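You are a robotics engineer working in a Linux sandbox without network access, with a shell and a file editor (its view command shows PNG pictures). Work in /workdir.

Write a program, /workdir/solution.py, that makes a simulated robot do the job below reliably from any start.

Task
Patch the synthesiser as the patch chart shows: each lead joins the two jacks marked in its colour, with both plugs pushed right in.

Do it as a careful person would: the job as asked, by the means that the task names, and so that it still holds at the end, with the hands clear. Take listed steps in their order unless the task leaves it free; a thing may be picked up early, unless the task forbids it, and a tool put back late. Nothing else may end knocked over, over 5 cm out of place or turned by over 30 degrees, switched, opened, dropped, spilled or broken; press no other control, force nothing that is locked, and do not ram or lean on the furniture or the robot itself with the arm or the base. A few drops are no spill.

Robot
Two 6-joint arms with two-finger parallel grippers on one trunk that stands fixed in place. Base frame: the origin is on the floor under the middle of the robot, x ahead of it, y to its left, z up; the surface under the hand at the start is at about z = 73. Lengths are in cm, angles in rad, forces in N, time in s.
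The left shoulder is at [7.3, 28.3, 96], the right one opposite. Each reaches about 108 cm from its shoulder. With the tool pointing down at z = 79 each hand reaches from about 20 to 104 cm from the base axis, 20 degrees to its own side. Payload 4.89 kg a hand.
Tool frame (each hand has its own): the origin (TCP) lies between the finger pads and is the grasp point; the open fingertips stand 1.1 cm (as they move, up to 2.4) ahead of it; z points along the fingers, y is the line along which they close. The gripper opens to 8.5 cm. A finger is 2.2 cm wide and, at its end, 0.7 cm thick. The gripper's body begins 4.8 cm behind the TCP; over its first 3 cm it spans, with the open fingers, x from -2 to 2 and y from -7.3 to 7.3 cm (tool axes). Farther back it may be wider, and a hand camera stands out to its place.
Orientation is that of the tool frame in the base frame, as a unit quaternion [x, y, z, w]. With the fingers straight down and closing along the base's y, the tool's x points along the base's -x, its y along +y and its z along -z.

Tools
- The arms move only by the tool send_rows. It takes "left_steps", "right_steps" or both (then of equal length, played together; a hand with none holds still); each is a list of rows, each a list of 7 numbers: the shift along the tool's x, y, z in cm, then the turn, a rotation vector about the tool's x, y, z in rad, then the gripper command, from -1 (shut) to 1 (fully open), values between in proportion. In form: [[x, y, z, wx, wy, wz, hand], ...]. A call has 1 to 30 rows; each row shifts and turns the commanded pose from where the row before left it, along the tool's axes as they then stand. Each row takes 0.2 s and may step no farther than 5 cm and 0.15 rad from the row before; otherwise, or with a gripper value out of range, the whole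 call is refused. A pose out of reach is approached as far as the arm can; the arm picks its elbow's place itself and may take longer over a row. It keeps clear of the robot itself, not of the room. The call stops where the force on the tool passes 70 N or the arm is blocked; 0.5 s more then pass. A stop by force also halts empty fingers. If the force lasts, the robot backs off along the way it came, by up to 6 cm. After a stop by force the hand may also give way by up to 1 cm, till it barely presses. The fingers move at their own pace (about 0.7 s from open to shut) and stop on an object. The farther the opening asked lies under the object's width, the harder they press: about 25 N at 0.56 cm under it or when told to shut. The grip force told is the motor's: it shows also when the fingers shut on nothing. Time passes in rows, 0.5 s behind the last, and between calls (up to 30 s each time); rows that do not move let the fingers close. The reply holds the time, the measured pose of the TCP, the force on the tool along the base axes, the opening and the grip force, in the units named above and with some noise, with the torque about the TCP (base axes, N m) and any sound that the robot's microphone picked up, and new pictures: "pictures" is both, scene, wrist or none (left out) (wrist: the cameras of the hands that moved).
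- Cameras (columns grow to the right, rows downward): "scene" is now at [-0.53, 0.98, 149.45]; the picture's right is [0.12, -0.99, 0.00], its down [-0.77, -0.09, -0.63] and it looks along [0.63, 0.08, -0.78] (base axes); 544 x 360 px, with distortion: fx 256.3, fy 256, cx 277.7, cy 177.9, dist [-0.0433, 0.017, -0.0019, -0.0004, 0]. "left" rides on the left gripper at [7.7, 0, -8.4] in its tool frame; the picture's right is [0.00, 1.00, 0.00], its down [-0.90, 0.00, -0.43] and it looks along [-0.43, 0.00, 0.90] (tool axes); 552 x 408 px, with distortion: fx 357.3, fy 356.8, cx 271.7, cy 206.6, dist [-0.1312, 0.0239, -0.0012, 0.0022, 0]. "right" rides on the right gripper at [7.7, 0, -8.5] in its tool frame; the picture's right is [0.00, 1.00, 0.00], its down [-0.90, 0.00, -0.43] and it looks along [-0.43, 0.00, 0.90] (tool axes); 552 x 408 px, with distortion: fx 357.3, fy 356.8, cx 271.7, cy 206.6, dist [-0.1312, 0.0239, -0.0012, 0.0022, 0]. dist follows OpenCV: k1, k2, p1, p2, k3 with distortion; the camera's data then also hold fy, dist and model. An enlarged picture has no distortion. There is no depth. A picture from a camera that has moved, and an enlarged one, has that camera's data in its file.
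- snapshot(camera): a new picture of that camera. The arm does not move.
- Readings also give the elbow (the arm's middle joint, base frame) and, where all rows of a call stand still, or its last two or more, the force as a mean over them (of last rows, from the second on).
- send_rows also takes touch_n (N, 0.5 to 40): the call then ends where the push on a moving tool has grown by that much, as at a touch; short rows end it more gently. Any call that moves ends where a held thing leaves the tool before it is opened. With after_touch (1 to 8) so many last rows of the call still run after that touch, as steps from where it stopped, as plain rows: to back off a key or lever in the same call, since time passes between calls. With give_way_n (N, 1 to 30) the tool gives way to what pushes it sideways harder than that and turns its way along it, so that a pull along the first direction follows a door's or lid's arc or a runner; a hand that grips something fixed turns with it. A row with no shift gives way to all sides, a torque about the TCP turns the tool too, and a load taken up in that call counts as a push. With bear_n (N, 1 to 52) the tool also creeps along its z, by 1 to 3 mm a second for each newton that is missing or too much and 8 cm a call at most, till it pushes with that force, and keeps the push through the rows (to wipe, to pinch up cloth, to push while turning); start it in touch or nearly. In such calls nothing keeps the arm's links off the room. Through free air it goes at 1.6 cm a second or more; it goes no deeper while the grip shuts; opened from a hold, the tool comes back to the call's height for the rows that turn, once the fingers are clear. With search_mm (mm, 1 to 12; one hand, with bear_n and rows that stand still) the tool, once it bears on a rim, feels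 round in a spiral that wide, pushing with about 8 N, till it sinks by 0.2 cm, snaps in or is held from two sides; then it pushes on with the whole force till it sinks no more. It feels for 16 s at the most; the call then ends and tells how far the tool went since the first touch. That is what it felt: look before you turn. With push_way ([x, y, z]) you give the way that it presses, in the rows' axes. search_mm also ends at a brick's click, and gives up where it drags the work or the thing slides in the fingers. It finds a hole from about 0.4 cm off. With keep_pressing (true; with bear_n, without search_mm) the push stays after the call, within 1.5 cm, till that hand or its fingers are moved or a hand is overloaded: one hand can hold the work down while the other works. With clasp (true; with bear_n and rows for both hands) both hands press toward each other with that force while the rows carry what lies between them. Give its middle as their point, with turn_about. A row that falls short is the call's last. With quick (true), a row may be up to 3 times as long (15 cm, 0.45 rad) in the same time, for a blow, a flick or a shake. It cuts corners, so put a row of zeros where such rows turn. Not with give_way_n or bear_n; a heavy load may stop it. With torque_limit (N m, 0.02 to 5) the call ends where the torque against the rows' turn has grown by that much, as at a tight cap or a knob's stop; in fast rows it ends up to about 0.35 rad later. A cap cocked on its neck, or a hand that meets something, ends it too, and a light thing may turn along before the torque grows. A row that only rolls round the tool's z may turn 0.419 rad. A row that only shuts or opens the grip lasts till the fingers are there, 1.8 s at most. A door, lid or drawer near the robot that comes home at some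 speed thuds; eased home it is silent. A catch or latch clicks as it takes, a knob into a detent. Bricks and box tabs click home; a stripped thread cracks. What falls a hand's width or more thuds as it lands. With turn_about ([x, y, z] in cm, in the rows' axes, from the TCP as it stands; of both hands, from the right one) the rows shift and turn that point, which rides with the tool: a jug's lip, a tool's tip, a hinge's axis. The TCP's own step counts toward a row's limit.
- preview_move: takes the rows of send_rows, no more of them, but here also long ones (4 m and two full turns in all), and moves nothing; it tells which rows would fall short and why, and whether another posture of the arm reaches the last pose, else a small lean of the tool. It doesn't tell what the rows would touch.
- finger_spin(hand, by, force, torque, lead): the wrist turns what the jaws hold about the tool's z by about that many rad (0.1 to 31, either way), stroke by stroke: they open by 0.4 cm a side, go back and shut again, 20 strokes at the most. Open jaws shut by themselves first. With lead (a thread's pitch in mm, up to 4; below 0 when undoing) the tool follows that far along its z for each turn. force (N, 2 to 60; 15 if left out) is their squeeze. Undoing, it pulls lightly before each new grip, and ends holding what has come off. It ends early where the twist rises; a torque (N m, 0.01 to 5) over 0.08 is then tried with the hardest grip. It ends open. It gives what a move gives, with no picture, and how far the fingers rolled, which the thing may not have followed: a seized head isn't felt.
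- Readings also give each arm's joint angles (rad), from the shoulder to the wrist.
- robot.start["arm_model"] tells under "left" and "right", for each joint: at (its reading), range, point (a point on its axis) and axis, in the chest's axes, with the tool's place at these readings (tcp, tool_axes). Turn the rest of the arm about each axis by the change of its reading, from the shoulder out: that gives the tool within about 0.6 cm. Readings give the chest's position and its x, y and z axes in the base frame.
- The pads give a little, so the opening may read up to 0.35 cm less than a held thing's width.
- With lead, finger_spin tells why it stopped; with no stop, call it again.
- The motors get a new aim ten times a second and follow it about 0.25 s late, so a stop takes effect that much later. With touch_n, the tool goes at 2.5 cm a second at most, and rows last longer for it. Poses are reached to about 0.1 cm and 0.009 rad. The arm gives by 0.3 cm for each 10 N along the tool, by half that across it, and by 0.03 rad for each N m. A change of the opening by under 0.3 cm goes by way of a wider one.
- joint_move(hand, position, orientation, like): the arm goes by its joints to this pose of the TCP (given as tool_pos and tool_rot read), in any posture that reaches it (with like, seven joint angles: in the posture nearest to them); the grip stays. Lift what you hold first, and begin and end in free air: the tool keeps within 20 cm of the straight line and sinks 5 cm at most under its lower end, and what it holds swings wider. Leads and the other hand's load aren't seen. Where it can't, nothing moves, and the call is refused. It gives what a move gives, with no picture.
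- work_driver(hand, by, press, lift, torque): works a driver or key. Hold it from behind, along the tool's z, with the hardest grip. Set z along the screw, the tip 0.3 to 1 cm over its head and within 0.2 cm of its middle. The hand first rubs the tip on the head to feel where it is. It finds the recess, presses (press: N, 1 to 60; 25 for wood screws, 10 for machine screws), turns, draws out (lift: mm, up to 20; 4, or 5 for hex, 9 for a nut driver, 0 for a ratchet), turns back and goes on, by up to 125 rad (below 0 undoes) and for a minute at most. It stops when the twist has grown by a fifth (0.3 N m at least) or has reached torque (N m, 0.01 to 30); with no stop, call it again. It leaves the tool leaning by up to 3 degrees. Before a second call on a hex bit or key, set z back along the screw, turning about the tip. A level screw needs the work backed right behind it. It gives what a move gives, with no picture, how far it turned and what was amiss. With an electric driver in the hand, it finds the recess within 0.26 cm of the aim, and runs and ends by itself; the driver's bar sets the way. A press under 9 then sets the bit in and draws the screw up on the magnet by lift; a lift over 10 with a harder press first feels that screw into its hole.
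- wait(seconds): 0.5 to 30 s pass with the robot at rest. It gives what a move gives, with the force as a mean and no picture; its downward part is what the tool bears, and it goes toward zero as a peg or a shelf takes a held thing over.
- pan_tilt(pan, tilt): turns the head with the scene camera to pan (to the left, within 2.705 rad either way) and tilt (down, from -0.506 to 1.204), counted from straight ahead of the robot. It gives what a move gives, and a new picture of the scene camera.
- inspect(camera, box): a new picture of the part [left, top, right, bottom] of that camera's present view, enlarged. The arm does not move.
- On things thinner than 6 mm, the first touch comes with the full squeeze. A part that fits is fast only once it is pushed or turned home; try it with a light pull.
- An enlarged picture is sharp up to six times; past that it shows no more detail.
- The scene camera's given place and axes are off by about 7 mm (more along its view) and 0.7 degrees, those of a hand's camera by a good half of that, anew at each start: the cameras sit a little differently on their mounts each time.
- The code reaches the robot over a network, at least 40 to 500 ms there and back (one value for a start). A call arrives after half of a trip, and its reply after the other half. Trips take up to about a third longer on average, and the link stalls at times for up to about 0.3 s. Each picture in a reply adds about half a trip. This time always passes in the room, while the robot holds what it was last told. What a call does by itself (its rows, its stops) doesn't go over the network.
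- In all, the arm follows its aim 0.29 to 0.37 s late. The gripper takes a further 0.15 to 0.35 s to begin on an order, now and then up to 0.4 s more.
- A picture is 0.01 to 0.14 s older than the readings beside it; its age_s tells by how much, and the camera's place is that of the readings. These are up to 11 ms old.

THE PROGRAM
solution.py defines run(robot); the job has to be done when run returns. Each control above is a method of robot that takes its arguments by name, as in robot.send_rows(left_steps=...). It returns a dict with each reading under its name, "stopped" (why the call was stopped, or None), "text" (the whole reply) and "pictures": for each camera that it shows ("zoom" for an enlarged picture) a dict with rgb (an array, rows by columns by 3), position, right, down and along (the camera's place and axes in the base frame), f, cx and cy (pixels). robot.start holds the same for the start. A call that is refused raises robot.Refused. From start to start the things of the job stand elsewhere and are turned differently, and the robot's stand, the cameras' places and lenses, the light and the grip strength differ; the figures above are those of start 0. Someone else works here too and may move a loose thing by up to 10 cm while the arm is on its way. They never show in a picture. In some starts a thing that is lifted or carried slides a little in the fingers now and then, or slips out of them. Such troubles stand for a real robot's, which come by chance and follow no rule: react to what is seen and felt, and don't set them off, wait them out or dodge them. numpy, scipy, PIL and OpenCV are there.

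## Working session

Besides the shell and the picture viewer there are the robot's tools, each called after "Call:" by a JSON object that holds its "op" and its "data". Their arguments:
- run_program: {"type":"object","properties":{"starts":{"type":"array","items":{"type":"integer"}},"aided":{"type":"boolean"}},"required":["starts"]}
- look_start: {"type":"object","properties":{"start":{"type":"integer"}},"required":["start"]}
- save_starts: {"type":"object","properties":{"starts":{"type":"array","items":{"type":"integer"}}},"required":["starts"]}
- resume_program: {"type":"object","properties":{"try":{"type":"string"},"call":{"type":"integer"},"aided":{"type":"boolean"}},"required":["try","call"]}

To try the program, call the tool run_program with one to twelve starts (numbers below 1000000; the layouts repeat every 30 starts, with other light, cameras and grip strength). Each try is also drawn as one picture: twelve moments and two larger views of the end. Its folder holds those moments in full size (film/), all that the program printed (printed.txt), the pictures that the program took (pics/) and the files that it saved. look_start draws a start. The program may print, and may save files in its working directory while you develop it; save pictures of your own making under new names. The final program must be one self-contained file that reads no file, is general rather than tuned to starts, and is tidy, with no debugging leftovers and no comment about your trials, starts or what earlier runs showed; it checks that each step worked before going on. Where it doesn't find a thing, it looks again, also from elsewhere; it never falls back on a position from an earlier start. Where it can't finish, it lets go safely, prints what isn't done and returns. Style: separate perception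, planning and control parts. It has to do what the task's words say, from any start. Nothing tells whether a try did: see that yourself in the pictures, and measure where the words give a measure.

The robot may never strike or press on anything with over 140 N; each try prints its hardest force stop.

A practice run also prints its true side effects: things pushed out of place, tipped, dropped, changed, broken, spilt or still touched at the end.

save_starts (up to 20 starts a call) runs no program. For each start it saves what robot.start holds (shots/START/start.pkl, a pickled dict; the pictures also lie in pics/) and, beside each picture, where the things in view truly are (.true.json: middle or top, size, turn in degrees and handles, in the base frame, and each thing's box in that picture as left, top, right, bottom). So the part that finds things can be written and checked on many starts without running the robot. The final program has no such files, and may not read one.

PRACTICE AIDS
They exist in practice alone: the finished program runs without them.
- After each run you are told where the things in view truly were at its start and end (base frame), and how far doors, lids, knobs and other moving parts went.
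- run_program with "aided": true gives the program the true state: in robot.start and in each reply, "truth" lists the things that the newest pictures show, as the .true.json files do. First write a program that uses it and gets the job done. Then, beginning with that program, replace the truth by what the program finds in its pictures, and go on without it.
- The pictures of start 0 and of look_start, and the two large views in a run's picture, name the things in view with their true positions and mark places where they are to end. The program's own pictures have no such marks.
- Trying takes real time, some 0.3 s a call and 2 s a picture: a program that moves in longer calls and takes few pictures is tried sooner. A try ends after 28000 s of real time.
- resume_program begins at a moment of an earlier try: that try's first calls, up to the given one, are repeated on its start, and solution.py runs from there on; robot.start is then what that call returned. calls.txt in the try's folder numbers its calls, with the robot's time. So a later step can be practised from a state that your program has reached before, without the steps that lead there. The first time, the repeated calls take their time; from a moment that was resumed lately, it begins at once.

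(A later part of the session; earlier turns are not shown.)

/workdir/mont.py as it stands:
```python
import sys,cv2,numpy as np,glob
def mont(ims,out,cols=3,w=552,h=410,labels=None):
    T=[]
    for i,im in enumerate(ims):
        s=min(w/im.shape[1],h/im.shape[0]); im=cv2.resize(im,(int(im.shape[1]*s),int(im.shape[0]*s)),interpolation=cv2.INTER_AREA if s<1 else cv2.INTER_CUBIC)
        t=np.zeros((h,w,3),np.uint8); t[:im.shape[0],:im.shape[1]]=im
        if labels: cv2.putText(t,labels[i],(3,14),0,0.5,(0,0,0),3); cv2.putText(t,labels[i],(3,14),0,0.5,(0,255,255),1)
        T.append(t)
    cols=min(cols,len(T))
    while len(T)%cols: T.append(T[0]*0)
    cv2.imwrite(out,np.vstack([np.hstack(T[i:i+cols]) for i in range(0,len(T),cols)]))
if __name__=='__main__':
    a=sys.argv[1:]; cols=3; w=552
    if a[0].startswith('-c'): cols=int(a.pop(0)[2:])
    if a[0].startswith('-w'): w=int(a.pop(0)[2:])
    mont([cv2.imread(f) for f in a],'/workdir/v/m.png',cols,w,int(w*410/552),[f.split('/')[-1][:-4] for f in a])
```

```bash
cd /workdir; cat src/f_reach.py src/g_plan.py
```

```text
# ======================================================================================
# Planning: room for the arms
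# ======================================================================================

# The left arm; the right one is its mirror image. Shapes are sets of balls (x, y, z, radius).
ARM_BASE = np.array([6.0, 42.0, 96.0])
UPPER_ARM, FOREARM, WRIST_OFFSET, WRIST_LINK, HAND_LENGTH = 42.5, 39.2, 13.4, 10.0, 24.2
SELF_MARGIN, MUTUAL_MARGIN = 4.0, 2.0        # the robot keeps an arm this far from itself and from the other


def rod(start, end, radius, spacing=3.0):
    middles = np.linspace(start, end, int(np.linalg.norm(end - start) / spacing) + 2)
    return np.column_stack([middles, np.full(len(middles), radius)])


def gap_between(balls, others):
    return np.min(np.linalg.norm(balls[:, None, :3] - others[:, :3], axis=-1) - balls[:, 3:] - others[:, 3])


def hand_shape(pose, opening):
    """The fingers, the gripper's body and the camera."""
    pad = opening / 2
    finger = [(0.7, pad + 0.35, 2.0, 0.45), (-0.7, pad + 0.35, 2.0, 0.45), (0.55, pad + 0.55, 0.4, 0.75),
              (-0.55, pad + 0.55, 0.4, 0.75), (0.0, pad + 1.0, -1.9, 1.35), (0.0, pad + 2.1, -4.2, 1.9),
              (0.0, 4.4, -6.6, 2.1)]
    balls = np.array([(x, side * y, z, radius) for x, y, z, radius in finger for side in (-1, 1)]
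                     + [(0.0, 0.0, z, 4.2) for z in (-9.5, -13.0)] + [(*CAMERA_PLACE, 2.9)])
    return np.column_stack([pose.at(balls[:, :3]), balls[:, 3]])


class Arm:
    """The shape of an arm, elbow up, with its tool at a pose."""

    def __init__(self, hand, pose, opening=2.4):
        base, centre = ARM_BASE * [1.0, SIDE[hand], 1.0], pose.at([0.0, 0.0, -HAND_LENGTH])
        radius = np.linalg.norm((centre - base)[:2])
        swing = np.degrees(np.arcsin(min(WRIST_OFFSET / radius, 1.0)))
        hinge = turned(UP, SIDE[hand] * swing - 90.0) @ level(centre - base)
        offset, link = SIDE[hand] * WRIST_OFFSET * hinge, np.cross(hinge, pose.axes[:, 2])
        knuckle = centre - WRIST_LINK * unit(link)
        span = knuckle - offset - base
        length = np.linalg.norm(span)
        cosine = np.clip((UPPER_ARM ** 2 + length ** 2 - FOREARM ** 2) / (2 * UPPER_ARM * length), -1.0, 1.0)
        elbow = base + UPPER_ARM * turned(hinge, np.degrees(np.arccos(cosine))) @ unit(span)

        upper = np.vstack([rod(base - 10.0 * UP, base, 6.0), rod(base, base + 1.18 * offset, 6.0),
                           rod(base + offset, elbow + offset, 5.0), rod(elbow, elbow + offset, 5.5)])
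        wrist = np.vstack([rod(knuckle - 1.1 * offset, knuckle, 4.0), rod(knuckle, centre, 4.0),
                           rod(pose.at([0.0, 0.0, -2.0 - HAND_LENGTH]), pose.at([0.0, 0.0, -16.0]), 4.2)])
        self.hand = hand_shape(pose, opening)
        self.end = np.vstack([wrist, self.hand])
        self.links = np.vstack([upper, rod(elbow, base + span, 3.8), wrist])
        self.room = min(gap_between(upper, self.end) - SELF_MARGIN, UPPER_ARM + FOREARM - 1.0 - length,
                        radius - WRIST_OFFSET, 20.0 * (np.linalg.norm(link) - 0.25),
                        0.1 * (160.0 - angle_between(link, -pose.axes[:, 0])))


def room_in(*stages):
    """How far the arms are, at the worst of these stages, from meeting or reaching their limits."""
    rooms = []
    for stage in stages:
        arms = [Arm(hand, pose) for hand, pose in stage.items()]
        rooms += [arm.room for arm in arms]
        for one, other in itertools.permutations(arms, 2):
            rooms += [gap_between(one.links, np.vstack([other.links, other.hand])) - MUTUAL_MARGIN,
                      gap_between(one.hand, other.hand) + 2.0]
    return min(rooms)


def room_along(*stages):
    """The least room on the way through stages for both hands."""
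    return room_in(*({hand: start[hand].toward(goal[hand], share) for hand in HANDS}
                     for start, goal in zip(stages, stages[1:]) for share in (0.2, 0.4, 0.6, 0.8, 1.0)))


def first_with_room(options, room_of, enough):
    """The first option that leaves enough room, or else the one that leaves the most."""
    return max(options, key=lambda option: min(room_of(option), enough))


class Surroundings:
    """The table, the synthesiser with the leads that stand in it, and the chart."""

    def __init__(self, synth, chart, patched, lift=0.0):
        top = CHEEK_RISE + min(lift, NEAR_LIFT)
        self.boxes = [(synth, [*-CASE_HALF, -CASE_HEIGHT], [*CASE_HALF, top]),
                      (synth, [-12.0, 3.7, 0.0], [13.6, 5.5, top + 1.2]), (chart, *CHART_SHEET)]
        if patched:
            self.boxes.append((synth, [-13.5, -5.5, 0.0], [13.5, 2.0, 13.0]))

    def clearance(self, arm):
        middles, radii = arm.end[:, :3], arm.end[:, 3]
        gaps = [np.min((middles[:, 2] - radii)[radii > 2.5]) - TABLE_Z]
        for frame, low, high in self.boxes:
            local = frame.local(middles)
            gaps.append(np.min(np.linalg.norm(local - np.clip(local, low, high), axis=1) - radii))
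        return min(gaps)


# ======================================================================================
# Planning: poses and grasps
# ======================================================================================

# A plug is held upright with the tool leaning by 45 degrees; these are in the tool's frame.
FORWARD, PIN_WAY = unit([-1.0, 0.0, 1.0]), unit([1.0, 0.0, 1.0])
FINGER_CORNERS = np.array([[-FINGER_HALF_WIDTH, 0.0, FINGER_REACH], [FINGER_HALF_WIDTH, 0.0, FINGER_REACH]])
UPRIGHT = Plug(FINGER_CORNERS[0] - 1.15 * FORWARD + 2.15 * PIN_WAY, PIN_WAY)
ASKEW = Plug(UPRIGHT.shoulder, FORWARD + PIN_WAY)      # stands for a plug that has turned in the fingers

# Headings, in degrees toward the other hand's side, the best first.
PLUGGING_TURNS = (10.0, 0.0, -10.0, 22.0, -22.0, -32.0)
HOLDING_TURNS, TAKING_TURN = (45.0, 85.0, 10.0), 45.0

# Places (out from the panel's middle, back) from which a camera looks down for leads.
LOOKOUTS = ((21.0, -13.0), (25.0, 5.0), (14.0, -24.0), (40.0, -10.0))
VANTAGES = (-3.0, 3.0)               # how far back from a jack the watching hand stands
TRAVEL_Z = 103.0                     # above the standing leads
PLUG_OPENING, CHEEK_OPENING, TAKING_OPENING = 1.7, 2.4, 6.0
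NEAR_LIFT, FAR_LIFT = 5.5, 9.0       # how high the end by the lead, or else the other end, is raised


def plan_order(patch):
    """The leads in turn, each as its colour and its (hand, jack) pairs in turn. A hand comes from
    the front, so jacks of the back row go before the front ones near them."""
    def ends(colour):
        pairs = zip(HANDS, sorted(patch[colour], key=JACKS.get))
        return sorted(pairs, key=lambda pair: -JACKS[pair[1]][1])

    def cost(colours):
        places = [np.array(JACKS[jack]) for colour in colours for _, jack in ends(colour)]
        blocking = sum(max(6.0 - abs(later[0] - earlier[0]), 0.0)
                       for earlier, later in itertools.combinations(places, 2) if earlier[1] < later[1])
        return round(blocking, 3), [abs(places[i][0] - places[i + 1][0]) for i in range(0, len(places), 2)]

    return [(colour, ends(colour)) for colour in min(itertools.permutations(patch), key=cost)]


def inward(synth, hand, degrees):
    """The heading that is turned so far from the panel's toward the other hand's side."""
    return synth.heading - SIDE[hand] * degrees


def on_side(synth, hand, out, back, up):
    """A point so far out from the panel's middle on a hand's side."""
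    return synth.at([-SIDE[hand] * out, back, up])


def backed(pose, distance):
    """The pose drawn back along the fingers."""
    return pose.shifted(-distance * pose.axes[:, 2])


def raised(pose, z):
    return pose.shifted(max(z - pose.origin[2], 0.0) * UP)


def holding(in_hand, plug, heading):
    """The tool's pose that has a plug, held in this way, at the given place."""
    axes = tool_axes(heading, 45.0)
    return Frame.placing(in_hand.shoulder, plug.shoulder, turn_onto(axes @ in_hand.axis, plug.axis) @ axes)


def over_jack(in_hand, hole, height, heading):
    """The pose that has a plug upright over a jack, with its tip so high."""
    return holding(in_hand, standing(hole, PIN_LENGTH + height), heading)


def leaving(pose):
    """The poses by which an open hand leaves a standing plug."""
    clear = pose.shifted(1.8 * UP - 4.0 * level(-pose.axes[:, 0]))
    return clear, backed(clear, 7.0)


def brushing(pose):
    """The poses by which a pin, low over its jack, pushes aside a cable that may lie there."""
    return [pose.shifted(distance * level(pose.axes[:, 2])) for distance in (1.5, -1.0, 0.0)]


def plugging_heading(synth, hand, jack, taken):
    """The heading with which a hand comes to a jack, seeing it past the plugs in the taken ones."""
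    def room(heading):
        hole = synth.jack(jack)
        ahead = Frame(hole, turned(UP, heading)).local([synth.jack(other) for other in taken] or np.zeros((0, 3)))
        hidden = np.any((ahead[:, 0] < -2.0) & (np.abs(ahead[:, 1]) < 1.2))
        farthest = leaving(over_jack(UPRIGHT, hole, -PIN_LENGTH, heading))[1]
        return room_in({hand: farthest, OTHER[hand]: watching_pose(synth, OTHER[hand], jack)}) - 10.0 * hidden

    return first_with_room([inward(synth, hand, turn) for turn in PLUGGING_TURNS], room, 3.5)


def is_upright(in_hand):
    """Whether a plug held in this way can be pushed home, firmly and with the fingers clear."""
    proud = np.min((in_hand.shoulder - FINGER_CORNERS) @ in_hand.axis)
    depth = (FINGER_CORNERS[0] - in_hand.along(-1.8)) @ FORWARD
    return angle_between(in_hand.axis, PIN_WAY) < 18 and -0.4 < proud < 1.7 and 0.35 < depth < 2.2


def overview_pose(synth, hand, out=LOOKOUTS[0][0], back=LOOKOUTS[0][1]):
    """High over a hand's own end of the synthesiser, seeing the leads there."""
    return Frame.placing(CAMERA_PLACE, on_side(synth, hand, out, back, 37.0), tool_axes(synth.heading, -8.0))


def aside_pose(hand):
    """Out of the head camera's way."""
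    return Frame([52.0, SIDE[hand] * 46.0, 112.0], tool_axes(0.0, 0.0))


def front_pose(synth, hand):
    """Looking at the panel from the front."""
    return Frame.placing(UPRIGHT.tip, on_side(synth, hand, 10.0, -9.0, 14.0), tool_axes(inward(synth, hand, 15.0), 35.0))


def end_pose(synth, hand):
    """Looking at the panel from a hand's own end."""
    return Frame.placing(UPRIGHT.tip, on_side(synth, hand, 15.0, -5.0, 9.0), tool_axes(inward(synth, hand, 65.0), 35.0))


def waiting_pose(synth, hand):
    """Over and outside a hand's cheek, leaving the front to the other hand."""
    return Frame(on_side(synth, hand, 25.0, 5.0, 22.0), tool_axes(synth.heading, 0.0))


def route(synth, starts, goals, height):
    """Stages that take both hands to their goals, at least so high over the panel and from the front."""
    def between(goal, rise, back):
        u, v, z = synth.local(goal.origin)
        return Frame(synth.at([u, min(v, back), max(z, height + rise)]), goal.axes)

    if max(np.linalg.norm(goals[hand].origin - starts[hand].origin) for hand in HANDS) < 7.0:
        return [goals]
    routes = [[{hand: raised(starts[hand], synth.origin[2] + height + rise - 4.0) for hand in HANDS},
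               {hand: between(goals[hand], rise, back) for hand in HANDS}, goals]
              for rise, back in ((0.0, -10.5), (5.0, -10.5), (10.0, -6.0))]
    return first_with_room(routes, lambda stages: room_along(starts, *stages), 2.5)


def watching_pose(synth, hand, jack, back=VANTAGES[0]):
    """Seeing from the side what the other hand holds over a jack, within the lead's reach."""
    point = synth.jack(jack) + synth.axes @ [-SIDE[hand] * 11.0, back, 15.0]
    return Frame.placing(UPRIGHT.tip, point, tool_axes(inward(synth, hand, 88.0), 35.0))


def checking_pose(synth, hand):
    """Looking at the patched panel from the front."""
    return Frame.placing(CAMERA_PLACE, on_side(synth, hand, 16.0, -24.0, 22.0), tool_axes(inward(synth, hand, 25.0), 25.0))


def hanging_spot(synth, side):
    """Where loose plugs are taken: over the table beside one end of the synthesiser."""
    def room(spot):
        return room_in(*({OTHER[hand]: hanging_pose(synth, OTHER[hand], UPRIGHT, spot), hand: pose}
                         for hand in HANDS for pose in (*peering_poses(synth, hand, spot),
                                                        facing(synth, hand, spot, TAKING_TURN, 0.0))))

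    return first_with_room([on_side(synth, side, 25.0, back, 13.0) for back in (2, 6, 10, -2, 14, 18, -6)], room, 5.0)


def hanging_pose(synth, hand, in_hand, spot, turn=HOLDING_TURNS[0]):
    """The pose in which a hand holds one plug so that the other hangs at the spot."""
    axes = tool_axes(inward(synth, hand, turn), 30.0)
    way_out = -axes @ in_hand.axis
    half = np.radians(angle_between(way_out, -UP)) / 2
    drop = CABLE_LENGTH + PLUG_LENGTH - BARREL_LENGTH / 2 - 2 * CABLE_BEND * (1 - np.cos(half))
    sleeve_end = spot + drop * UP - 2 * CABLE_BEND * np.sin(half) * level(way_out)
    return Frame.placing(in_hand.along(-PLUG_LENGTH), sleeve_end, axes)


def way_round(synth, start, goal):
    """A pose on the way to a hanging pose, so that the hanging lead goes round the synthesiser."""
    u, _, z = synth.local(goal.origin)
    return Frame(synth.at([u, synth.local(start.origin)[1], z]), goal.axes)


def short_of(pose, distance):
    """The pose drawn back square from the plug that it would hold upright."""
    return pose.shifted(-distance * pose.axes @ FORWARD)


def facing(synth, hand, middle, turn, distance):
    """The pose so far short of a plug that hangs straight, with its middle at a point."""
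    return short_of(holding(UPRIGHT, standing(middle, -BARREL_LENGTH / 2), inward(synth, hand, turn)), distance)


def peering_poses(synth, hand, middle):
    """Two poses from which a hand sees a hanging plug."""
    return facing(synth, hand, middle + 4.0 * UP, 14.0, 11.0), facing(synth, hand, middle + 2.0 * UP, TAKING_TURN, 8.0)


def plan_taking(synth, surroundings, hand, plug, holder_pose):
    """The pose that takes a hanging plug upright, clear of its cable, however that is kinked;
    None if there is none."""
    kink = plug.along(-PLUG_LENGTH - 1.0)
    cable = rod(kink, kink + 15.0 * UP - 1.5 * plug.axis * [1, 1, 0], CABLE_RADIUS, 1.0)
    usual = holding(UPRIGHT, plug, inward(synth, hand, TAKING_TURN))

    def room(pose):
        arms = [Arm(hand, short_of(pose, distance), TAKING_OPENING) for distance in (0.0, 4.0, 8.0)]
        return min(room_in(*({hand: short_of(pose, distance), OTHER[hand]: holder_pose} for distance in (0.0, 8.0))),
                   *(surroundings.clearance(arm) + 2.0 for arm in arms), *(gap_between(arm.hand, cable) for arm in arms),
                   *(np.min(arm.end[:, 2] - arm.end[:, 3]) - TABLE_Z - 10.0 for arm in arms))

    best = first_with_room([Frame.placing(UPRIGHT.shoulder, plug.shoulder, turned(plug.axis, degrees) @ usual.axes)
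                            for degrees in sorted(range(-100, 101, 10), key=abs)], room, 1.5)
    return best if room(best) > 0.2 else None


def plan_handover(synth, hand, poses, in_hand, spot):
    """Stages in which the hands pass each other, till this one's plug is about to hang at the spot."""
    holder, axes = OTHER[hand], tool_axes(inward(synth, hand, HOLDING_TURNS[0]), 30.0)
    anchor = raised(poses[holder], spot[2] + 2.0)
    plugs = poses[hand].at(in_hand[hand].middle), anchor.at(in_hand[holder].middle)
    passing = plugs[1] - SIDE[hand] * 14.0 * synth.axes[:, 0] + np.clip(plugs[0][2] - plugs[1][2], 0.0, 14.0) * UP
    release = spot + 9.0 * UP - 5.0 * level(axes[:, 2])
    return [{hand: Frame.placing(in_hand[hand].middle, passing, axes), holder: anchor},
            {hand: Frame.placing(in_hand[hand].middle, release, axes),
             holder: hanging_pose(synth, holder, in_hand[holder], spot)}]


def plan_laying(synth, hand, hanging, spot):
    """Stages in which a hand lowers the lead that hangs at the spot and lays it out toward the robot."""
    end = [max(spot[0] - 16.0, synth.origin[0] - 10.0), spot[1], TABLE_Z + 5.0]
    return [{OTHER[hand]: aside_pose(OTHER[hand])}, {hand: hanging.shifted((TABLE_Z + 3.0 - spot[2]) * UP)},
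            {hand: Frame(end, tool_axes(inward(synth, hand, HOLDING_TURNS[0]), 10.0))}]


def cheek_pose(synth, hand, lift=0.0):
    """Gripping the cheek on a hand's side, with that end raised and the other on the table."""
    grip = Frame(on_side(synth, hand, CHEEK_MIDDLE, 3.5, FINGER_REACH), tool_axes(synth.heading, 0.0))
    hinge = on_side(synth, hand, -CASE_HALF[0], 0.0, -CASE_HEIGHT)
    tilt = turned(SIDE[hand] * synth.axes[:, 1], np.degrees(lift / (CASE_HALF[0] + CHEEK_MIDDLE)))
    return Frame(hinge + tilt @ (grip.origin - hinge), tilt @ grip.axes)


@dataclasses.dataclass
class Grasp:
    """A way to pick up a lying plug; the lifter, if any, then raises its end of the synthesiser."""
    hand: str
    plug: Plug
    pose: Frame
    opening: float
    lifter: str
    lift: float
    cost: float


def lying_grasp_pose(plug, heading, lean, roll, offset):
    """The pose with the pads around the barrel and their lowest corner on what it lies on."""
    x = 0.85 * FINGER_HALF_WIDTH * lean / 45.0
    slope = np.radians(abs(lean))
    z = FINGER_REACH - (BARREL_RADIUS - (FINGER_HALF_WIDTH - abs(x)) * np.sin(slope)) / np.cos(slope)
    axes = turned(plug.axis, roll) @ tool_axes(heading, lean)
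    return Frame.placing([x, 0.0, z], plug.middle + offset * plug.axis, axes)


def plan_grasps(synth, surroundings, plug, role, clutter, failures):
    """Ways to pick up a plug without touching other things. Clutter tells how much of some
    points on the table other leads or cloth cover; failures are grasps that did not work."""
    grasps, (hand, lifter, lift) = [], role
    lifting = [{lifter: cheek_pose(synth, lifter, height)} for height in (0.0, lift)] if lifter else [{}]
    along = np.degrees(np.arctan2(plug.axis[1], plug.axis[0]))
    headings = [heading for heading in (along - 180, along, along + 180) if abs(heading) < 110]
    for heading, lean, roll in itertools.product(headings, (0, 15, 25, 35, -15, -30), (0, 10, -10)):
        usual = lying_grasp_pose(plug, heading, lean, roll, 0.0)
        room = room_in({hand: backed(usual, 14.0)}, {hand: raised(usual, TABLE_Z + CABLE_LENGTH)},
                       *({hand: usual, **other} for other in lifting))
        repeats = sum(1.0 / (1.0 + np.linalg.norm(usual.at(CAMERA_PLACE) - failed.pose.at(CAMERA_PLACE)))
                      for failed in failures)
        for offset, opening in itertools.product((0.0, 0.6, -0.6), (2.4, 1.7)) if room > 1.0 else ():
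            pose = lying_grasp_pose(plug, heading, lean, roll, offset)
            clearance = surroundings.clearance(Arm(hand, pose, opening))
            swept = Frame(plug.middle + offset * plug.axis, turned(UP, heading)).at(grid(1.3, opening / 2 + 0.9, 0.1))
            cost = (8.0 * clutter(swept) - min(clearance, 1.5) + 0.012 * abs(lean) + 0.3 * abs(offset) - 0.2 * opening
                    + 0.15 * abs(roll) + 0.15 * max(8.0 - room, 0.0) + 0.25 * lift + 2.0 * repeats)
            if clearance > 0.15:
                grasps.append(Grasp(hand, plug, pose, opening, lifter, lift, cost))
    return grasps


def plan_approach(synth, grasp):
    """The first stage of a grasp: the picker high over the plug and the other hand out of its way."""
    other = OTHER[grasp.hand]
    waiting = (waiting_pose if grasp.lifter else overview_pose)(synth, other)
    plumb = Frame(grasp.pose.origin, turn_onto(grasp.pose.axes[:, 2], -UP) @ grasp.pose.axes)
    return first_with_room([{grasp.hand: raised(pose, TRAVEL_Z), other: waiting}
                            for pose in (backed(grasp.pose, 14.0), plumb)], room_in, 5.0)


def plan_roles(synth, plug, entries, pinned):
    """Who may pick up a plug, and who then raises the synthesiser how high: (picker, lifter, lift).
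    Entries are the points where the lead is seen to go under it."""
    u, v, _ = synth.local(plug.middle)
    own = "right" if (entries[:, 0].mean() if pinned and len(entries) else u) > 0 else "left"
    if not pinned:
        return [(own, None, 0.0)]
    roles = [(OTHER[own], own, NEAR_LIFT)] if v < 0 and abs(u) < CASE_HALF[0] + 14.0 else []
    if len(entries) and np.abs(entries[:, 0]).max() < CASE_HALF[0] - 3.0:
        roles.append((own, OTHER[own], FAR_LIFT))
    return roles


def drawing_pose(synth, grasp, flatter):
    """Where the picker has drawn the whole lead out from under the raised synthesiser."""
    u, v, _ = synth.local(grasp.plug.middle)
    start, lifting = grasp.pose, cheek_pose(synth, grasp.lifter, grasp.lift + 2.5)

    def room(end):
        return room_in(*({grasp.hand: Frame(origin, start.axes), grasp.lifter: lifting}
                         for origin in np.linspace(start.origin, end, 5)[1:]))

    ends = [synth.at([0.35 * u + SIDE[grasp.lifter] * away, np.copysign(15.0 + flatter, v), 35.0])
            for away in (0.0, 5.0, 10.0, 15.0, 20.0)]
    return Frame(first_with_room(ends, room, 3.0), start.axes)
```

```bash
cd /workdir; for s in 54 55 57; do ls runs/026_start$s; ls runs/026_start$s/pics | wc -l; wc -l runs/026_start$s/*.txt; done; cat exp/trace.py exp/go.py exp/drop.py; cat dev.py
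```

```text
calls.txt
film
film.png
pics
printed.txt
solution.py
trace.txt
864
  1091 runs/026_start54/calls.txt
    46 runs/026_start54/printed.txt
  1645 runs/026_start54/trace.txt
  2782 total
calls.txt
film
film.png
pics
printed.txt
solution.py
trace.txt
1042
  1370 runs/026_start55/calls.txt
    93 runs/026_start55/printed.txt
  1876 runs/026_start55/trace.txt
  3339 total
calls.txt
film
film.png
pics
printed.txt
solution.py
trace.txt
644
   754 runs/026_start57/calls.txt
    31 runs/026_start57/printed.txt
  1036 runs/026_start57/trace.txt
  1821 total
# development tracing
import pickle, time as _time, inspect as _inspect, traceback as _tb
np.set_printoptions(precision=2,suppress=True,linewidth=200)
_LOG=open('trace.txt','w'); _J={'truth':[],'n':0,'t':0}
def LOG(*a): print(f"[{_J['n']:3d} {_J['t']:6.1f}]",*a,file=_LOG,flush=True)
class _Spy:
    def __init__(s,r): s._r=r; s.start=r.start; s.Refused=r.Refused
    def __getattr__(s,n):
        f=getattr(s._r,n)
        def g(**k):
            rep=f(**k); _J['n']+=1; _J['t']=rep.get('time_s',_J['t'])
            if rep.get('pictures') and 'truth' in rep: _J['truth']=rep['truth']
            fr=[x.function for x in _inspect.stack(0)[1:7] if x.function not in('_send','_send1','w','g','move','look','look_closely','set_opening','<genexpr>','<listcomp>','wait')][:1]
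            if n=='send_rows':
                hs=[h for h in HANDS if h+'_steps' in k]
                LOG('  ',fr[0],len(k[hs[0]+'_steps']),*[f"{h[0].upper()} {rep[h+'_tool_pos']} F{rep[h+'_force']} g{rep[h+'_finger_gap']}" for h in hs],(rep['stopped'] or '').split(';')[0].replace('the force on the tool changed by as much as was asked','TOUCH'),*[l for l in rep['text'].split('\n') if l.startswith('heard') or 'since the first' in l])
                [LOG('     TEXT',l[:300]) for l in rep['text'].split('\n') if 'short' in l or 'reach' in l]
            else: LOG('  ',fr[0],n,k)
            return rep
        return g
def _true(colour,p):
    T=[t for t in _J['truth'] if t['name']==colour+' patch plug']
    if not T: return ''
    t=min(T,key=lambda t:np.linalg.norm(t['centre']-p.along(-1.1)))
    return f"err {p.along(-1.1)-t['centre']} tilt {angle_between(p.axis,-UP):.1f}/{t.get('tilt')}"
_fit=fit_plug
def fit_plug(views,colour,guess,*a,**k):
    p,*ag=_fit(views,colour,guess,*a,**k)
    LOG('fit',_inspect.stack(0)[1].function,len(views),colour,p.shoulder,p.axis,'moved',p.middle-guess.middle,'ag',*[f'{x:.3f}' for x in ag],_true(colour,p)); return (p,*ag)
_hole=find_hole
def _wrap(cls,name,after=None):
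    f=getattr(cls,name)
    def w(s,*a,**k):
        LOG('>',name,*[x for x in a if isinstance(x,(str,Exception))])
        r=f(s,*a,**k)
        if after: LOG('<',name,after(s,r,*a))
        return r
    setattr(cls,name,w)
def _inh(s,h):
    p=s.in_hand[h]; return f"in hand d {(p.shoulder-UPRIGHT.shoulder)@np.column_stack([FORWARD,[0,1,0],PIN_WAY])} ang {np.degrees(p.axis@np.column_stack([FORWARD,[0,1,0]]))}"
for _n in ['pick_up','lift_off','draw_out','let_hang','plug_in','push_home','pull_out','press_again','put_down','check']: _wrap(Job,_n)
_wrap(Job,'take_loose_plug',lambda s,r,c,h:_inh(s,h)+f' spot off {s.plug_of(h).middle-s.spot}')
_wrap(Job,'measure',lambda s,r,c,h,j:_inh(s,h)+f' hole {s.synth.local(r)[:2]-JACKS[j]}')
_tr=Bench._track_in
def _tr2(s,v):
    b=s.synth; r=_tr(s,v); LOG('track',r,f'{np.abs(s.synth.at(JACK_PLACES)-b.at(JACK_PLACES)).max():.2f} {s.synth.origin} {s.synth.heading:.2f}'); return r
Bench._track_in=_tr2
_print=print
def print(*a,**k):
    if 'file' not in k: LOG('!!',*a); _print(f"{_J['t']:.0f}s",*a)
    else: _print(*a,**k)
_ffh=Arms.feel_for_hole
def _ffh2(s,h): LOG('!! search',h); _ffh(s,h)
Arms.feel_for_hole=_ffh2
_wrap(Bench,'survey',lambda s,r:f'{s.synth.origin} {s.synth.heading:.2f} chart {s.synth.local(s.chart.origin)} {len(s.patch)}')
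_cg=Job.choose_grasp
def _cg2(s,c):
    r=_cg(s,c); g=r[0] if isinstance(r,tuple) else r
    LOG('grasp',c,g.hand,g.lifter,g.lift,s.synth.local(g.pose.origin),'z',g.pose.axes[:,2],g.opening,round(g.cost,2)); return r
Job.choose_grasp=_cg2
def run(robot):
    try: run_final(_Spy(robot))
    except Exception: LOG(_tb.format_exc()); print(_tb.format_exc())
    print('cpu',round(_time.process_time()),'t',_J['t'])
# test harness: the fingers open for a moment behind the program's back, to exercise its recovery
_DR={'rng':None,'left':3}
_send0=Arms._send
def _send1(s,rows,**o):
    if _DR['rng'] is None: _DR['rng']=np.random.default_rng(int(abs(s.robot.start['left_tool_pos'][0]*1000+s.robot.start['pictures']['left']['rgb'].sum()%1000)))
    hs=[h for h in rows if s.holds_barrel(h)]; n=max(map(len,rows.values()))
    if hs and n>=5 and _DR['left'] and 'bear_n' not in o and _DR['rng'].random()<min(n,20)/220:
        _DR['left']-=1; h=hs[_DR['rng'].integers(len(hs))]; k=int(_DR['rng'].integers(1,n))
        r=_send0(s,{a:b[:k] for a,b in rows.items()},**o)
        if r: return r
        print('TEST DROP',h,[x.function for x in _inspect.stack(0)[2:4]],k,n)
        s.opening[h]=3.0; _send0(s,{h:[[0.0]*6]*3}); s.opening[h]=SHUT; _send0(s,{h:[[0.0]*6]})
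        return 'test drop'
    return _send0(s,rows,**o)
Arms._send=_send1
import glob,json,pickle,cv2,numpy as np,time,sys
for f in sorted(glob.glob('/workdir/src/*.py')): exec(compile(open(f).read(),f,'exec'))
from mont import mont
def start(s): return pickle.load(open(f'/workdir/shots/{s}/start.pkl','rb'))
def truth(s):
    T={}
    for c in ['scene','left','right']:
        for t in json.load(open(f'/workdir/shots/{s}/pics/000_{c}.true.json'))['things']: T[(t['name'],tuple(t['centre']))]=t
    return list(T.values())
def pic(f):
    p=json.load(open(f[:-4]+'.json')); p['rgb']=cv2.imread(f)[:,:,::-1].copy(); return p
np.set_printoptions(precision=2,suppress=True,linewidth=160)
def survey(s,run='013'):
    D=pickle.load(open(f'/workdir/runs/{run}_start{s}/views.pkl','rb'))
    o,h,err=pickle.load(open(f'/workdir/runs/{run}_start{s}/cal.pkl','rb')); sy=Synth(o[0],o[1],h,o[2])
    W={h:table_colour(View(D['near',h]),sy) for h in HANDS}; W['scene']=table_colour(View(D['scene']),sy); err['scene']=np.zeros(6)
    V={k:View(p,err[c],W[c]) for k,p in D.items() for c in [k[1] if isinstance(k,tuple) else 'scene']}
    return sy,V
import re
def replay(run):
    """pictures of a traced run with callers, calibrated"""
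    R=f'/workdir/runs/{run}'
    pics=[f for f in sorted(glob.glob(R+'/pics/*.png'),key=lambda f:int(f.split('/')[-1].split('_')[0])) if '/000_' not in f]; k=0; L=[]
    for l in open(R+'/trace.txt'):
        m=re.search(r"(\w+) (snapshot|inspect) \{'camera': '(\w+)'",l) or re.search(r"(\w+) (pan_tilt)()",l)
        if m: L.append(dict(f=pics[k],by=m[1],cam=m[3] or 'scene',after=[])); k+=1
        elif L: L[-1]['after'].append(l.rstrip())
        m=re.search(r'< survey \[([^\]]*)\] (\S+)',l)
        if m: o=[float(x) for x in m[1].split()]; sy=Synth(o[0],o[1],float(m[2]))
    S=[(e['cam'],View(pic(e['f'])),None) for e in L if e['by']=='survey'][:6]
    W={c:table_colour(v,sy) for c,v,_ in S[:2]}
    sy,err,miss=adjust([(c,v,find_jacks(v,sy,1.0)) for c,v,_ in S],sy)
    st=start(int(run.split('start')[1])%30); mount={}
    for h in HANDS:
        v=View(pic(R+f'/pics/000_{h}.png')); T=Frame(st[h+'_tool_pos'],Rotation.from_quat(st[h+'_tool_rot']).as_matrix())
        mount[h]=Frame(v.camera.local(T.origin),v.camera.axes.T@T.axes)
    def view(e): return View(pic(e['f']),err[e['cam']],W[e['cam']])
    def tool(e):
        c=View(pic(e['f'])).camera; m=mount[e['cam']]; return Frame(c.at(m.origin),c.axes@m.axes)
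    return L,sy,view,tool
def draw(v,p,col=(255,255,0)):
    im=np.ascontiguousarray(v.rgb[:,:,::-1]); a=unit(np.cross(p.axis,p.middle-v.camera.origin))
    for s in (-1,1):
        P=[p.along(t)+s*r*a for t,r in ((1.4,0),(1.25,.175),(0,.175),(0,.48),(-2.6,.48),(-2.6,.38),(-3.6,.26))]
        cv2.polylines(im,[(v.pixel(P)*16).astype(np.int32)],False,col,1,cv2.LINE_AA,4)
    return im
```

```bash
cd /workdir; nproc; grep -c "TEST DROP" solution.py; for s in 54 55 57; do echo == $s; cat runs/026_start$s/printed.txt | cut -c1-170 | awk '{k=$0; sub(/^[0-9]+s /,"",k); if(k==p){n++} else {if(n)print "   x"n" more"; n=0; print}; p=k} END{if(n)print "   x"n" more"}'; done; ls -l --time-style=full-iso runs/026_start*/printed.txt runs/026_start*/trace.txt
```

```text
2
0
== 54
296s purple lead: the hanging plug is not in sight
328s purple lead: the plug has slid in the fingers
353s purple lead: the fingers missed the hanging plug
   x1 more
417s purple lead: the plug has slid in the fingers
   x2 more
563s purple lead: the pin does not enter the jack
575s TEST DROP left ['see_held_plug', 'measure'] 5 6
581s purple lead: the move stopped: test drop
597s purple lead: the plug has slid in the fingers
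636s purple lead: the synthesiser has moved
661s purple lead: the plug has slid in the fingers
702s purple lead: the controller broke the call off; the robot may have moved
759s purple lead: the pin does not enter the jack
   x2 more
885s purple lead: no plug of it is in sight with room around it
   x6 more
1206s TEST DROP left ['go_before', 'plug_in'] 1 12
1210s yellow lead: the move stopped: test drop
1247s yellow lead: the hanging plug is out of sight
1349s purple lead: the move stopped: stopped in row 8 (right hand): the held thing left the tool; the commanded pose is now the measured one
1360s purple lead: the plug is no longer where it was seen
1380s purple lead: no plug of it is in sight with room around it
   x14 more
1684s Not done: the purple lead from ENV GATE to OSC PULSE.
1684s cpu 108 t 1683.7
== 55
136s TEST DROP right ['lift_off', 'w'] 10 59
139s green lead: the move stopped: test drop
287s purple lead: the hanging plug is not in sight
   x7 more
401s TEST DROP right ['lower_lead', 'attempt'] 38 49
405s purple lead: the move stopped: test drop
441s purple lead: the hanging plug is not in sight
   x17 more
946s TEST DROP right ['draw_out', 'w'] 14 22
960s yellow lead: the move stopped: test drop
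979s yellow lead: no plug of it is in sight with room around it
   x7 more
1144s purple lead: the plug is no longer where it was seen
1162s purple lead: no plug of it is in sight with room around it
   x6 more
1306s yellow lead: no plug of it is in sight with room around it
   x7 more
1475s purple lead: no plug of it is in sight with room around it
1526s purple lead: the hanging plug is not in sight
   x3 more
1592s purple lead: the plug is no longer where it was seen
1632s purple lead: the hanging plug is not in sight
   x11 more
1872s purple lead: the hanging plug points the wrong way
1881s purple lead: the hanging plug is not in sight
   x2 more
1999s purple lead: the fingers missed the hanging plug
   x1 more
2038s purple lead: the hanging plug is not in sight
2048s purple lead: the hanging plug is out of sight
2085s yellow lead: no plug of it is in sight with room around it
   x7 more
2233s Not done: the purple lead from ENV GATE to OSC PULSE.
2233s Not done: the yellow lead from AMP IN to FILTER OUT.
2233s cpu 106 t 2233.1
== 57
91s TEST DROP left ['push_home', 'w'] 2 8
98s red lead: the move stopped: test drop
479s yellow lead: the fingers missed the cheek of the synthesiser
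504s TEST DROP right ['draw_out', 'w'] 52 80
515s yellow lead: the move stopped: test drop
531s yellow lead: no plug of it is in sight with room around it
   x23 more
952s Not done: the yellow lead from AMP IN to FILTER OUT.
952s cpu 59 t 952.5
-rw-r--r-- 1 agent agent    117 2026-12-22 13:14:49.208583977 +0000 runs/026_start41/printed.txt
-rw-r--r-- 1 agent agent  54250 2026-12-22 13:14:49.208583977 +0000 runs/026_start41/trace.txt
-rw-r--r-- 1 agent agent    561 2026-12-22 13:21:14.444598057 +0000 runs/026_start48/printed.txt
-rw-r--r-- 1 agent agent  64251 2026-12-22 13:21:14.444598057 +0000 runs/026_start48/trace.txt
-rw-r--r-- 1 agent agent   2742 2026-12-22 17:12:46.625438895 +0000 runs/026_start54/printed.txt
-rw-r--r-- 1 agent agent 144622 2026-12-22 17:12:46.625438895 +0000 runs/026_start54/trace.txt
-rw-r--r-- 1 agent agent   5204 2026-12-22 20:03:36.541480431 +0000 runs/026_start55/printed.txt
-rw-r--r-- 1 agent agent 154728 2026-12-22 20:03:36.541480431 +0000 runs/026_start55/trace.txt
-rw-r--r-- 1 agent agent    160 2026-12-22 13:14:13.438166128 +0000 runs/026_start56/printed.txt
-rw-r--r-- 1 agent agent  51934 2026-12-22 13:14:13.438166128 +0000 runs/026_start56/trace.txt
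-rw-r--r-- 1 agent agent   1855 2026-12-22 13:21:50.933201309 +0000 runs/026_start57/printed.txt
-rw-r--r-- 1 agent agent  88134 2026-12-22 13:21:50.933201309 +0000 runs/026_start57/trace.txt
-rw-r--r-- 1 agent agent    117 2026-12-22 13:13:38.172581381 +0000 runs/026_start58/printed.txt
-rw-r--r-- 1 agent agent  52065 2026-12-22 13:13:38.172581381 +0000 runs/026_start58/trace.txt
-rw-r--r-- 1 agent agent    254 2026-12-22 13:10:42.748773896 +0000 runs/026_start59/printed.txt
-rw-r--r-- 1 agent agent  52691 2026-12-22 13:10:42.748773896 +0000 runs/026_start59/trace.txt
```

View /workdir/runs/026_start54/film.png

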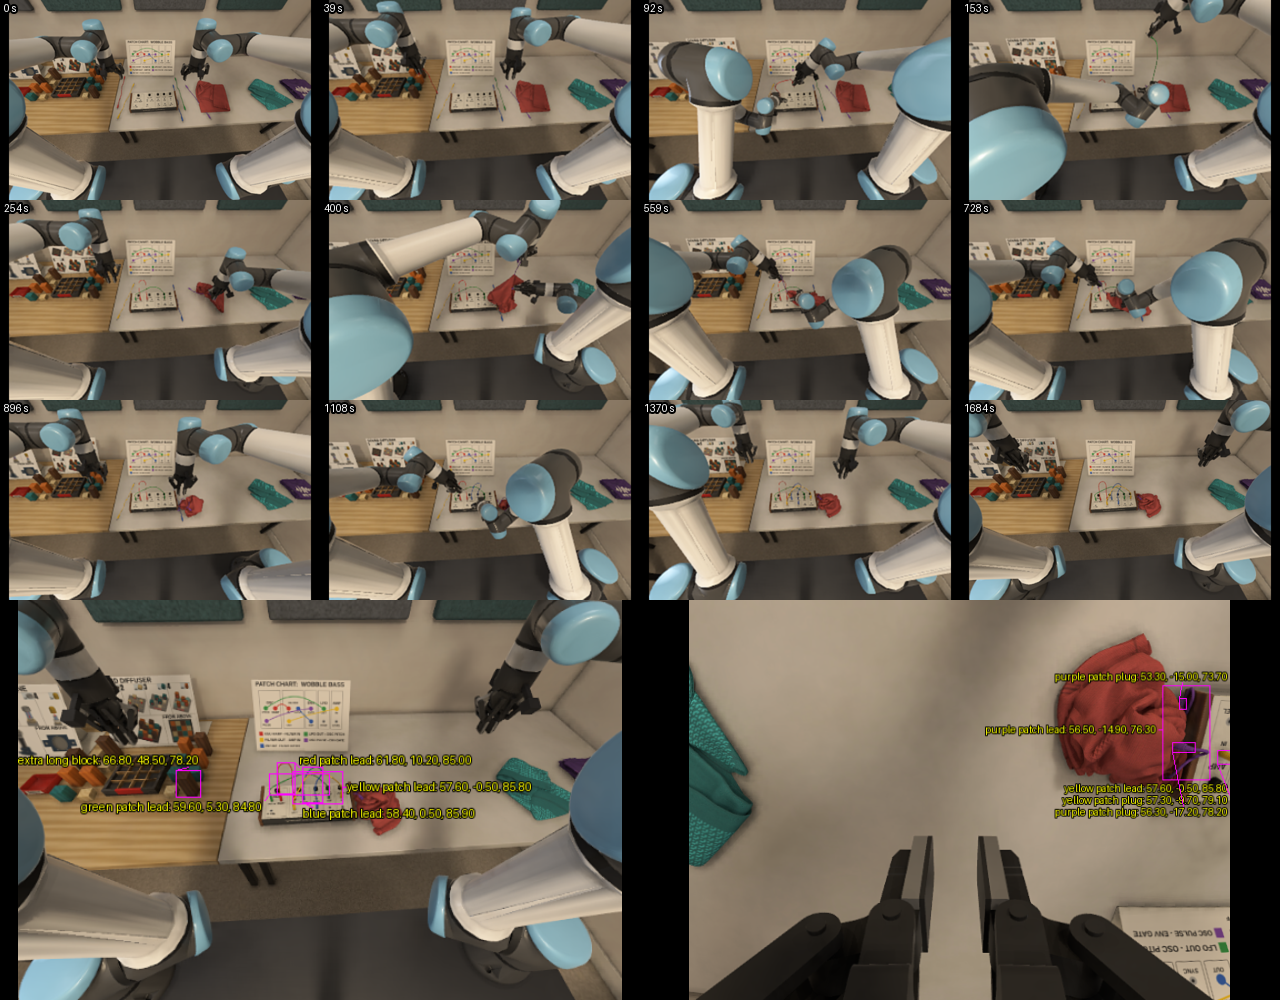

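Call:
{"op": "run_program", "data": {"starts": [60,61]}}

```text
start 60: the program ran to its end; ended at 629 s after 366 calls; force stops 0; side effects: none; picture: runs/027_start60/film.png
truly, at the start (base frame, cm): red patch lead middle [74.2, 32.0, 73.2]; red patch plug middle [58.1, 30.0, 73.5], turned 93.0 degrees; red patch plug middle [90.4, 34.3, 73.5], turned -122.0 degrees; yellow patch lead middle [69.1, 31.2, 73.4]; yellow patch plug middle [53.1, 34.8, 73.5], turned -103.0 degrees; yellow patch plug middle [85.3, 29.0, 73.5], turned 87.0 degrees; blue patch lead middle [75.1, -19.7, 73.5]; blue patch plug middle [67.3, -32.7, 74.2], turned 28.0 degrees; blue patch plug middle [89.3, -14.7, 73.5], turned 89.0 degrees; green patch lead middle [61.9, -11.9, 73.2]; green patch plug middle [46.3, -16.9, 73.5], turned 109.0 degrees; green patch plug middle [77.5, -7.0, 73.5], turned -75.0 degrees; purple patch lead middle [77.2, -21.5, 73.2]; purple patch plug middle [61.0, -24.3, 73.5], turned -83.0 degrees; purple patch plug middle [93.3, -18.6, 73.5], turned 102.0 degrees; red t-shirt middle [68.9, -39.7, 74.0]
truly, at the end (base frame, cm): red patch lead middle [60.5, 20.2, 85.9]; red patch plug middle [59.0, 14.0, 79.1], turned -84.0 degrees; red patch plug middle [59.2, 18.8, 79.1], turned -141.0 degrees; yellow patch lead middle [58.8, 6.3, 85.9]; yellow patch plug middle [58.3, -3.2, 79.1], turned 94.0 degrees; yellow patch plug middle [54.6, 14.2, 79.1], turned 38.0 degrees; blue patch lead middle [59.4, 7.9, 86.7]; blue patch plug middle [54.3, 6.2, 79.1], turned 167.0 degrees; blue patch plug middle [58.9, 10.6, 79.1], turned 5.0 degrees; green patch lead middle [60.6, 11.9, 85.6]; green patch plug middle [58.5, 1.4, 79.1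], turned 106.0 degrees; green patch plug middle [59.4, 22.2, 79.1], turned 71.0 degrees; purple patch lead middle [59.5, 14.9, 86.1]; purple patch plug middle [58.7, 6.0, 79.1], turned 111.0 degrees; purple patch plug middle [55.0, 22.4, 79.1], turned 80.0 degrees; extra long block middle [71.8, 53.5, 78.2], turned -95.0 degrees
truly, parts that move: synthesiser amplifier knob turns from 0 (shut) to 280 (open) degrees: 0 at the start, 0 to 0 on the way, 0 at the end; synthesiser oscillator knob turns from 0 (shut) to 280 (open) degrees: 0 at the start, 0 to 0 on the way, 0 at the end; synthesiser modulator knob turns from 0 (shut) to 280 (open) degrees: 140 at the start, 140 to 140 on the way, 140 at the end; synthesiser envelope knob turns from 0 (shut) to 280 (open) degrees: 0 at the start, 0 to 0 on the way, 0 at the end; synthesiser filter knob turns from 0 (shut) to 280 (open) degrees: 140 at the start, 140 to 140 on the way, 140 at the end

start 61: the program ran to its end; ended at 566 s after 370 calls; force stops 0; side effects: none; picture: runs/027_start61/film.png
truly, at the start (base frame, cm): red patch lead middle [69.9, 23.0, 73.2]; red patch plug middle [53.5, 23.3, 73.5], turned 92.0 degrees; red patch plug middle [86.3, 22.7, 73.5], turned -100.0 degrees; yellow patch lead middle [74.1, 18.4, 73.2]; yellow patch plug middle [57.8, 19.9, 73.5], turned -99.0 degrees; yellow patch plug middle [90.5, 17.0, 73.5], turned 86.0 degrees; blue patch lead middle [73.5, -13.0, 73.4]; blue patch plug middle [87.1, -21.0, 73.5], turned 71.0 degrees; green patch lead middle [55.2, -32.9, 73.7]; green patch plug middle [51.2, -17.8, 73.5], turned 30.0 degrees; green patch plug middle [50.3, -47.3, 73.6], turned 154.0 degrees; purple patch lead middle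 [69.0, -28.6, 73.2]; purple patch plug middle [52.8, -31.2, 73.5], turned -82.0 degrees; purple patch plug middle [85.2, -25.9, 73.5], turned 101.0 degrees; synthesiser oscillator knob middle [61.7, 9.3, 78.7], turned to 0.0 degrees (shut 0.0, open 280.0); synthesiser filter knob middle [62.6, 1.2, 78.7], turned to 140.0 degrees (shut 0.0, open 280.0)
truly, at the end (base frame, cm): red patch lead middle [61.2, 5.4, 87.0]; red patch plug middle [57.7, 7.4, 79.1], turned -90.0 degrees; red patch plug middle [58.2, 2.6, 79.1], turned -76.0 degrees; yellow patch lead middle [59.4, -5.4, 85.9]; yellow patch plug middle [53.9, 2.2, 79.1], turned -102.0 degrees; yellow patch plug middle [60.1, -14.5, 79.1], turned -78.0 degrees; blue patch lead middle [58.7, -6.6, 85.7]; blue patch plug middle [58.6, -0.7, 79.1], turned 43.0 degrees; blue patch plug middle [54.7, -5.8, 79.1], turned -168.0 degrees; green patch lead middle [59.9, 0.9, 85.8]; green patch plug middle [57.3, 10.8, 79.1], turned -76.0 degrees; green patch plug middle [59.6, -9.9, 79.1], turned -87.0 degrees; purple patch lead middle [58.5, 3.5, 86.2]; purple patch plug middle [59.1, -5.3, 79.1], turned 113.0 degrees; purple patch plug middle [53.0, 10.3, 79.1], turned 85.0 degrees; extra long block middle [71.8, 43.5, 78.2], turned -95.0 degrees
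truly, parts that move: synthesiser oscillator knob turns from 0 (shut) to 280 (open) degrees: 0 at the start, 0 to 0 on the way, 0 at the end; synthesiser filter knob turns from 0 (shut) to 280 (open) degrees: 140 at the start, 140 to 140 on the way, 140 at the end; synthesiser amplifier knob turns from 0 (shut) to 280 (open) degrees: 0 at the start, 0 to 0 on the way, 0 at the end; synthesiser modulator knob turns from 0 (shut) to 280 (open) degrees: 140 at the start, 140 to 140 on the way, 140 at the end; synthesiser envelope knob turns from 0 (shut) to 280 (open) degrees: 0 at the start, 0 to 0 on the way, 0 at the end
```

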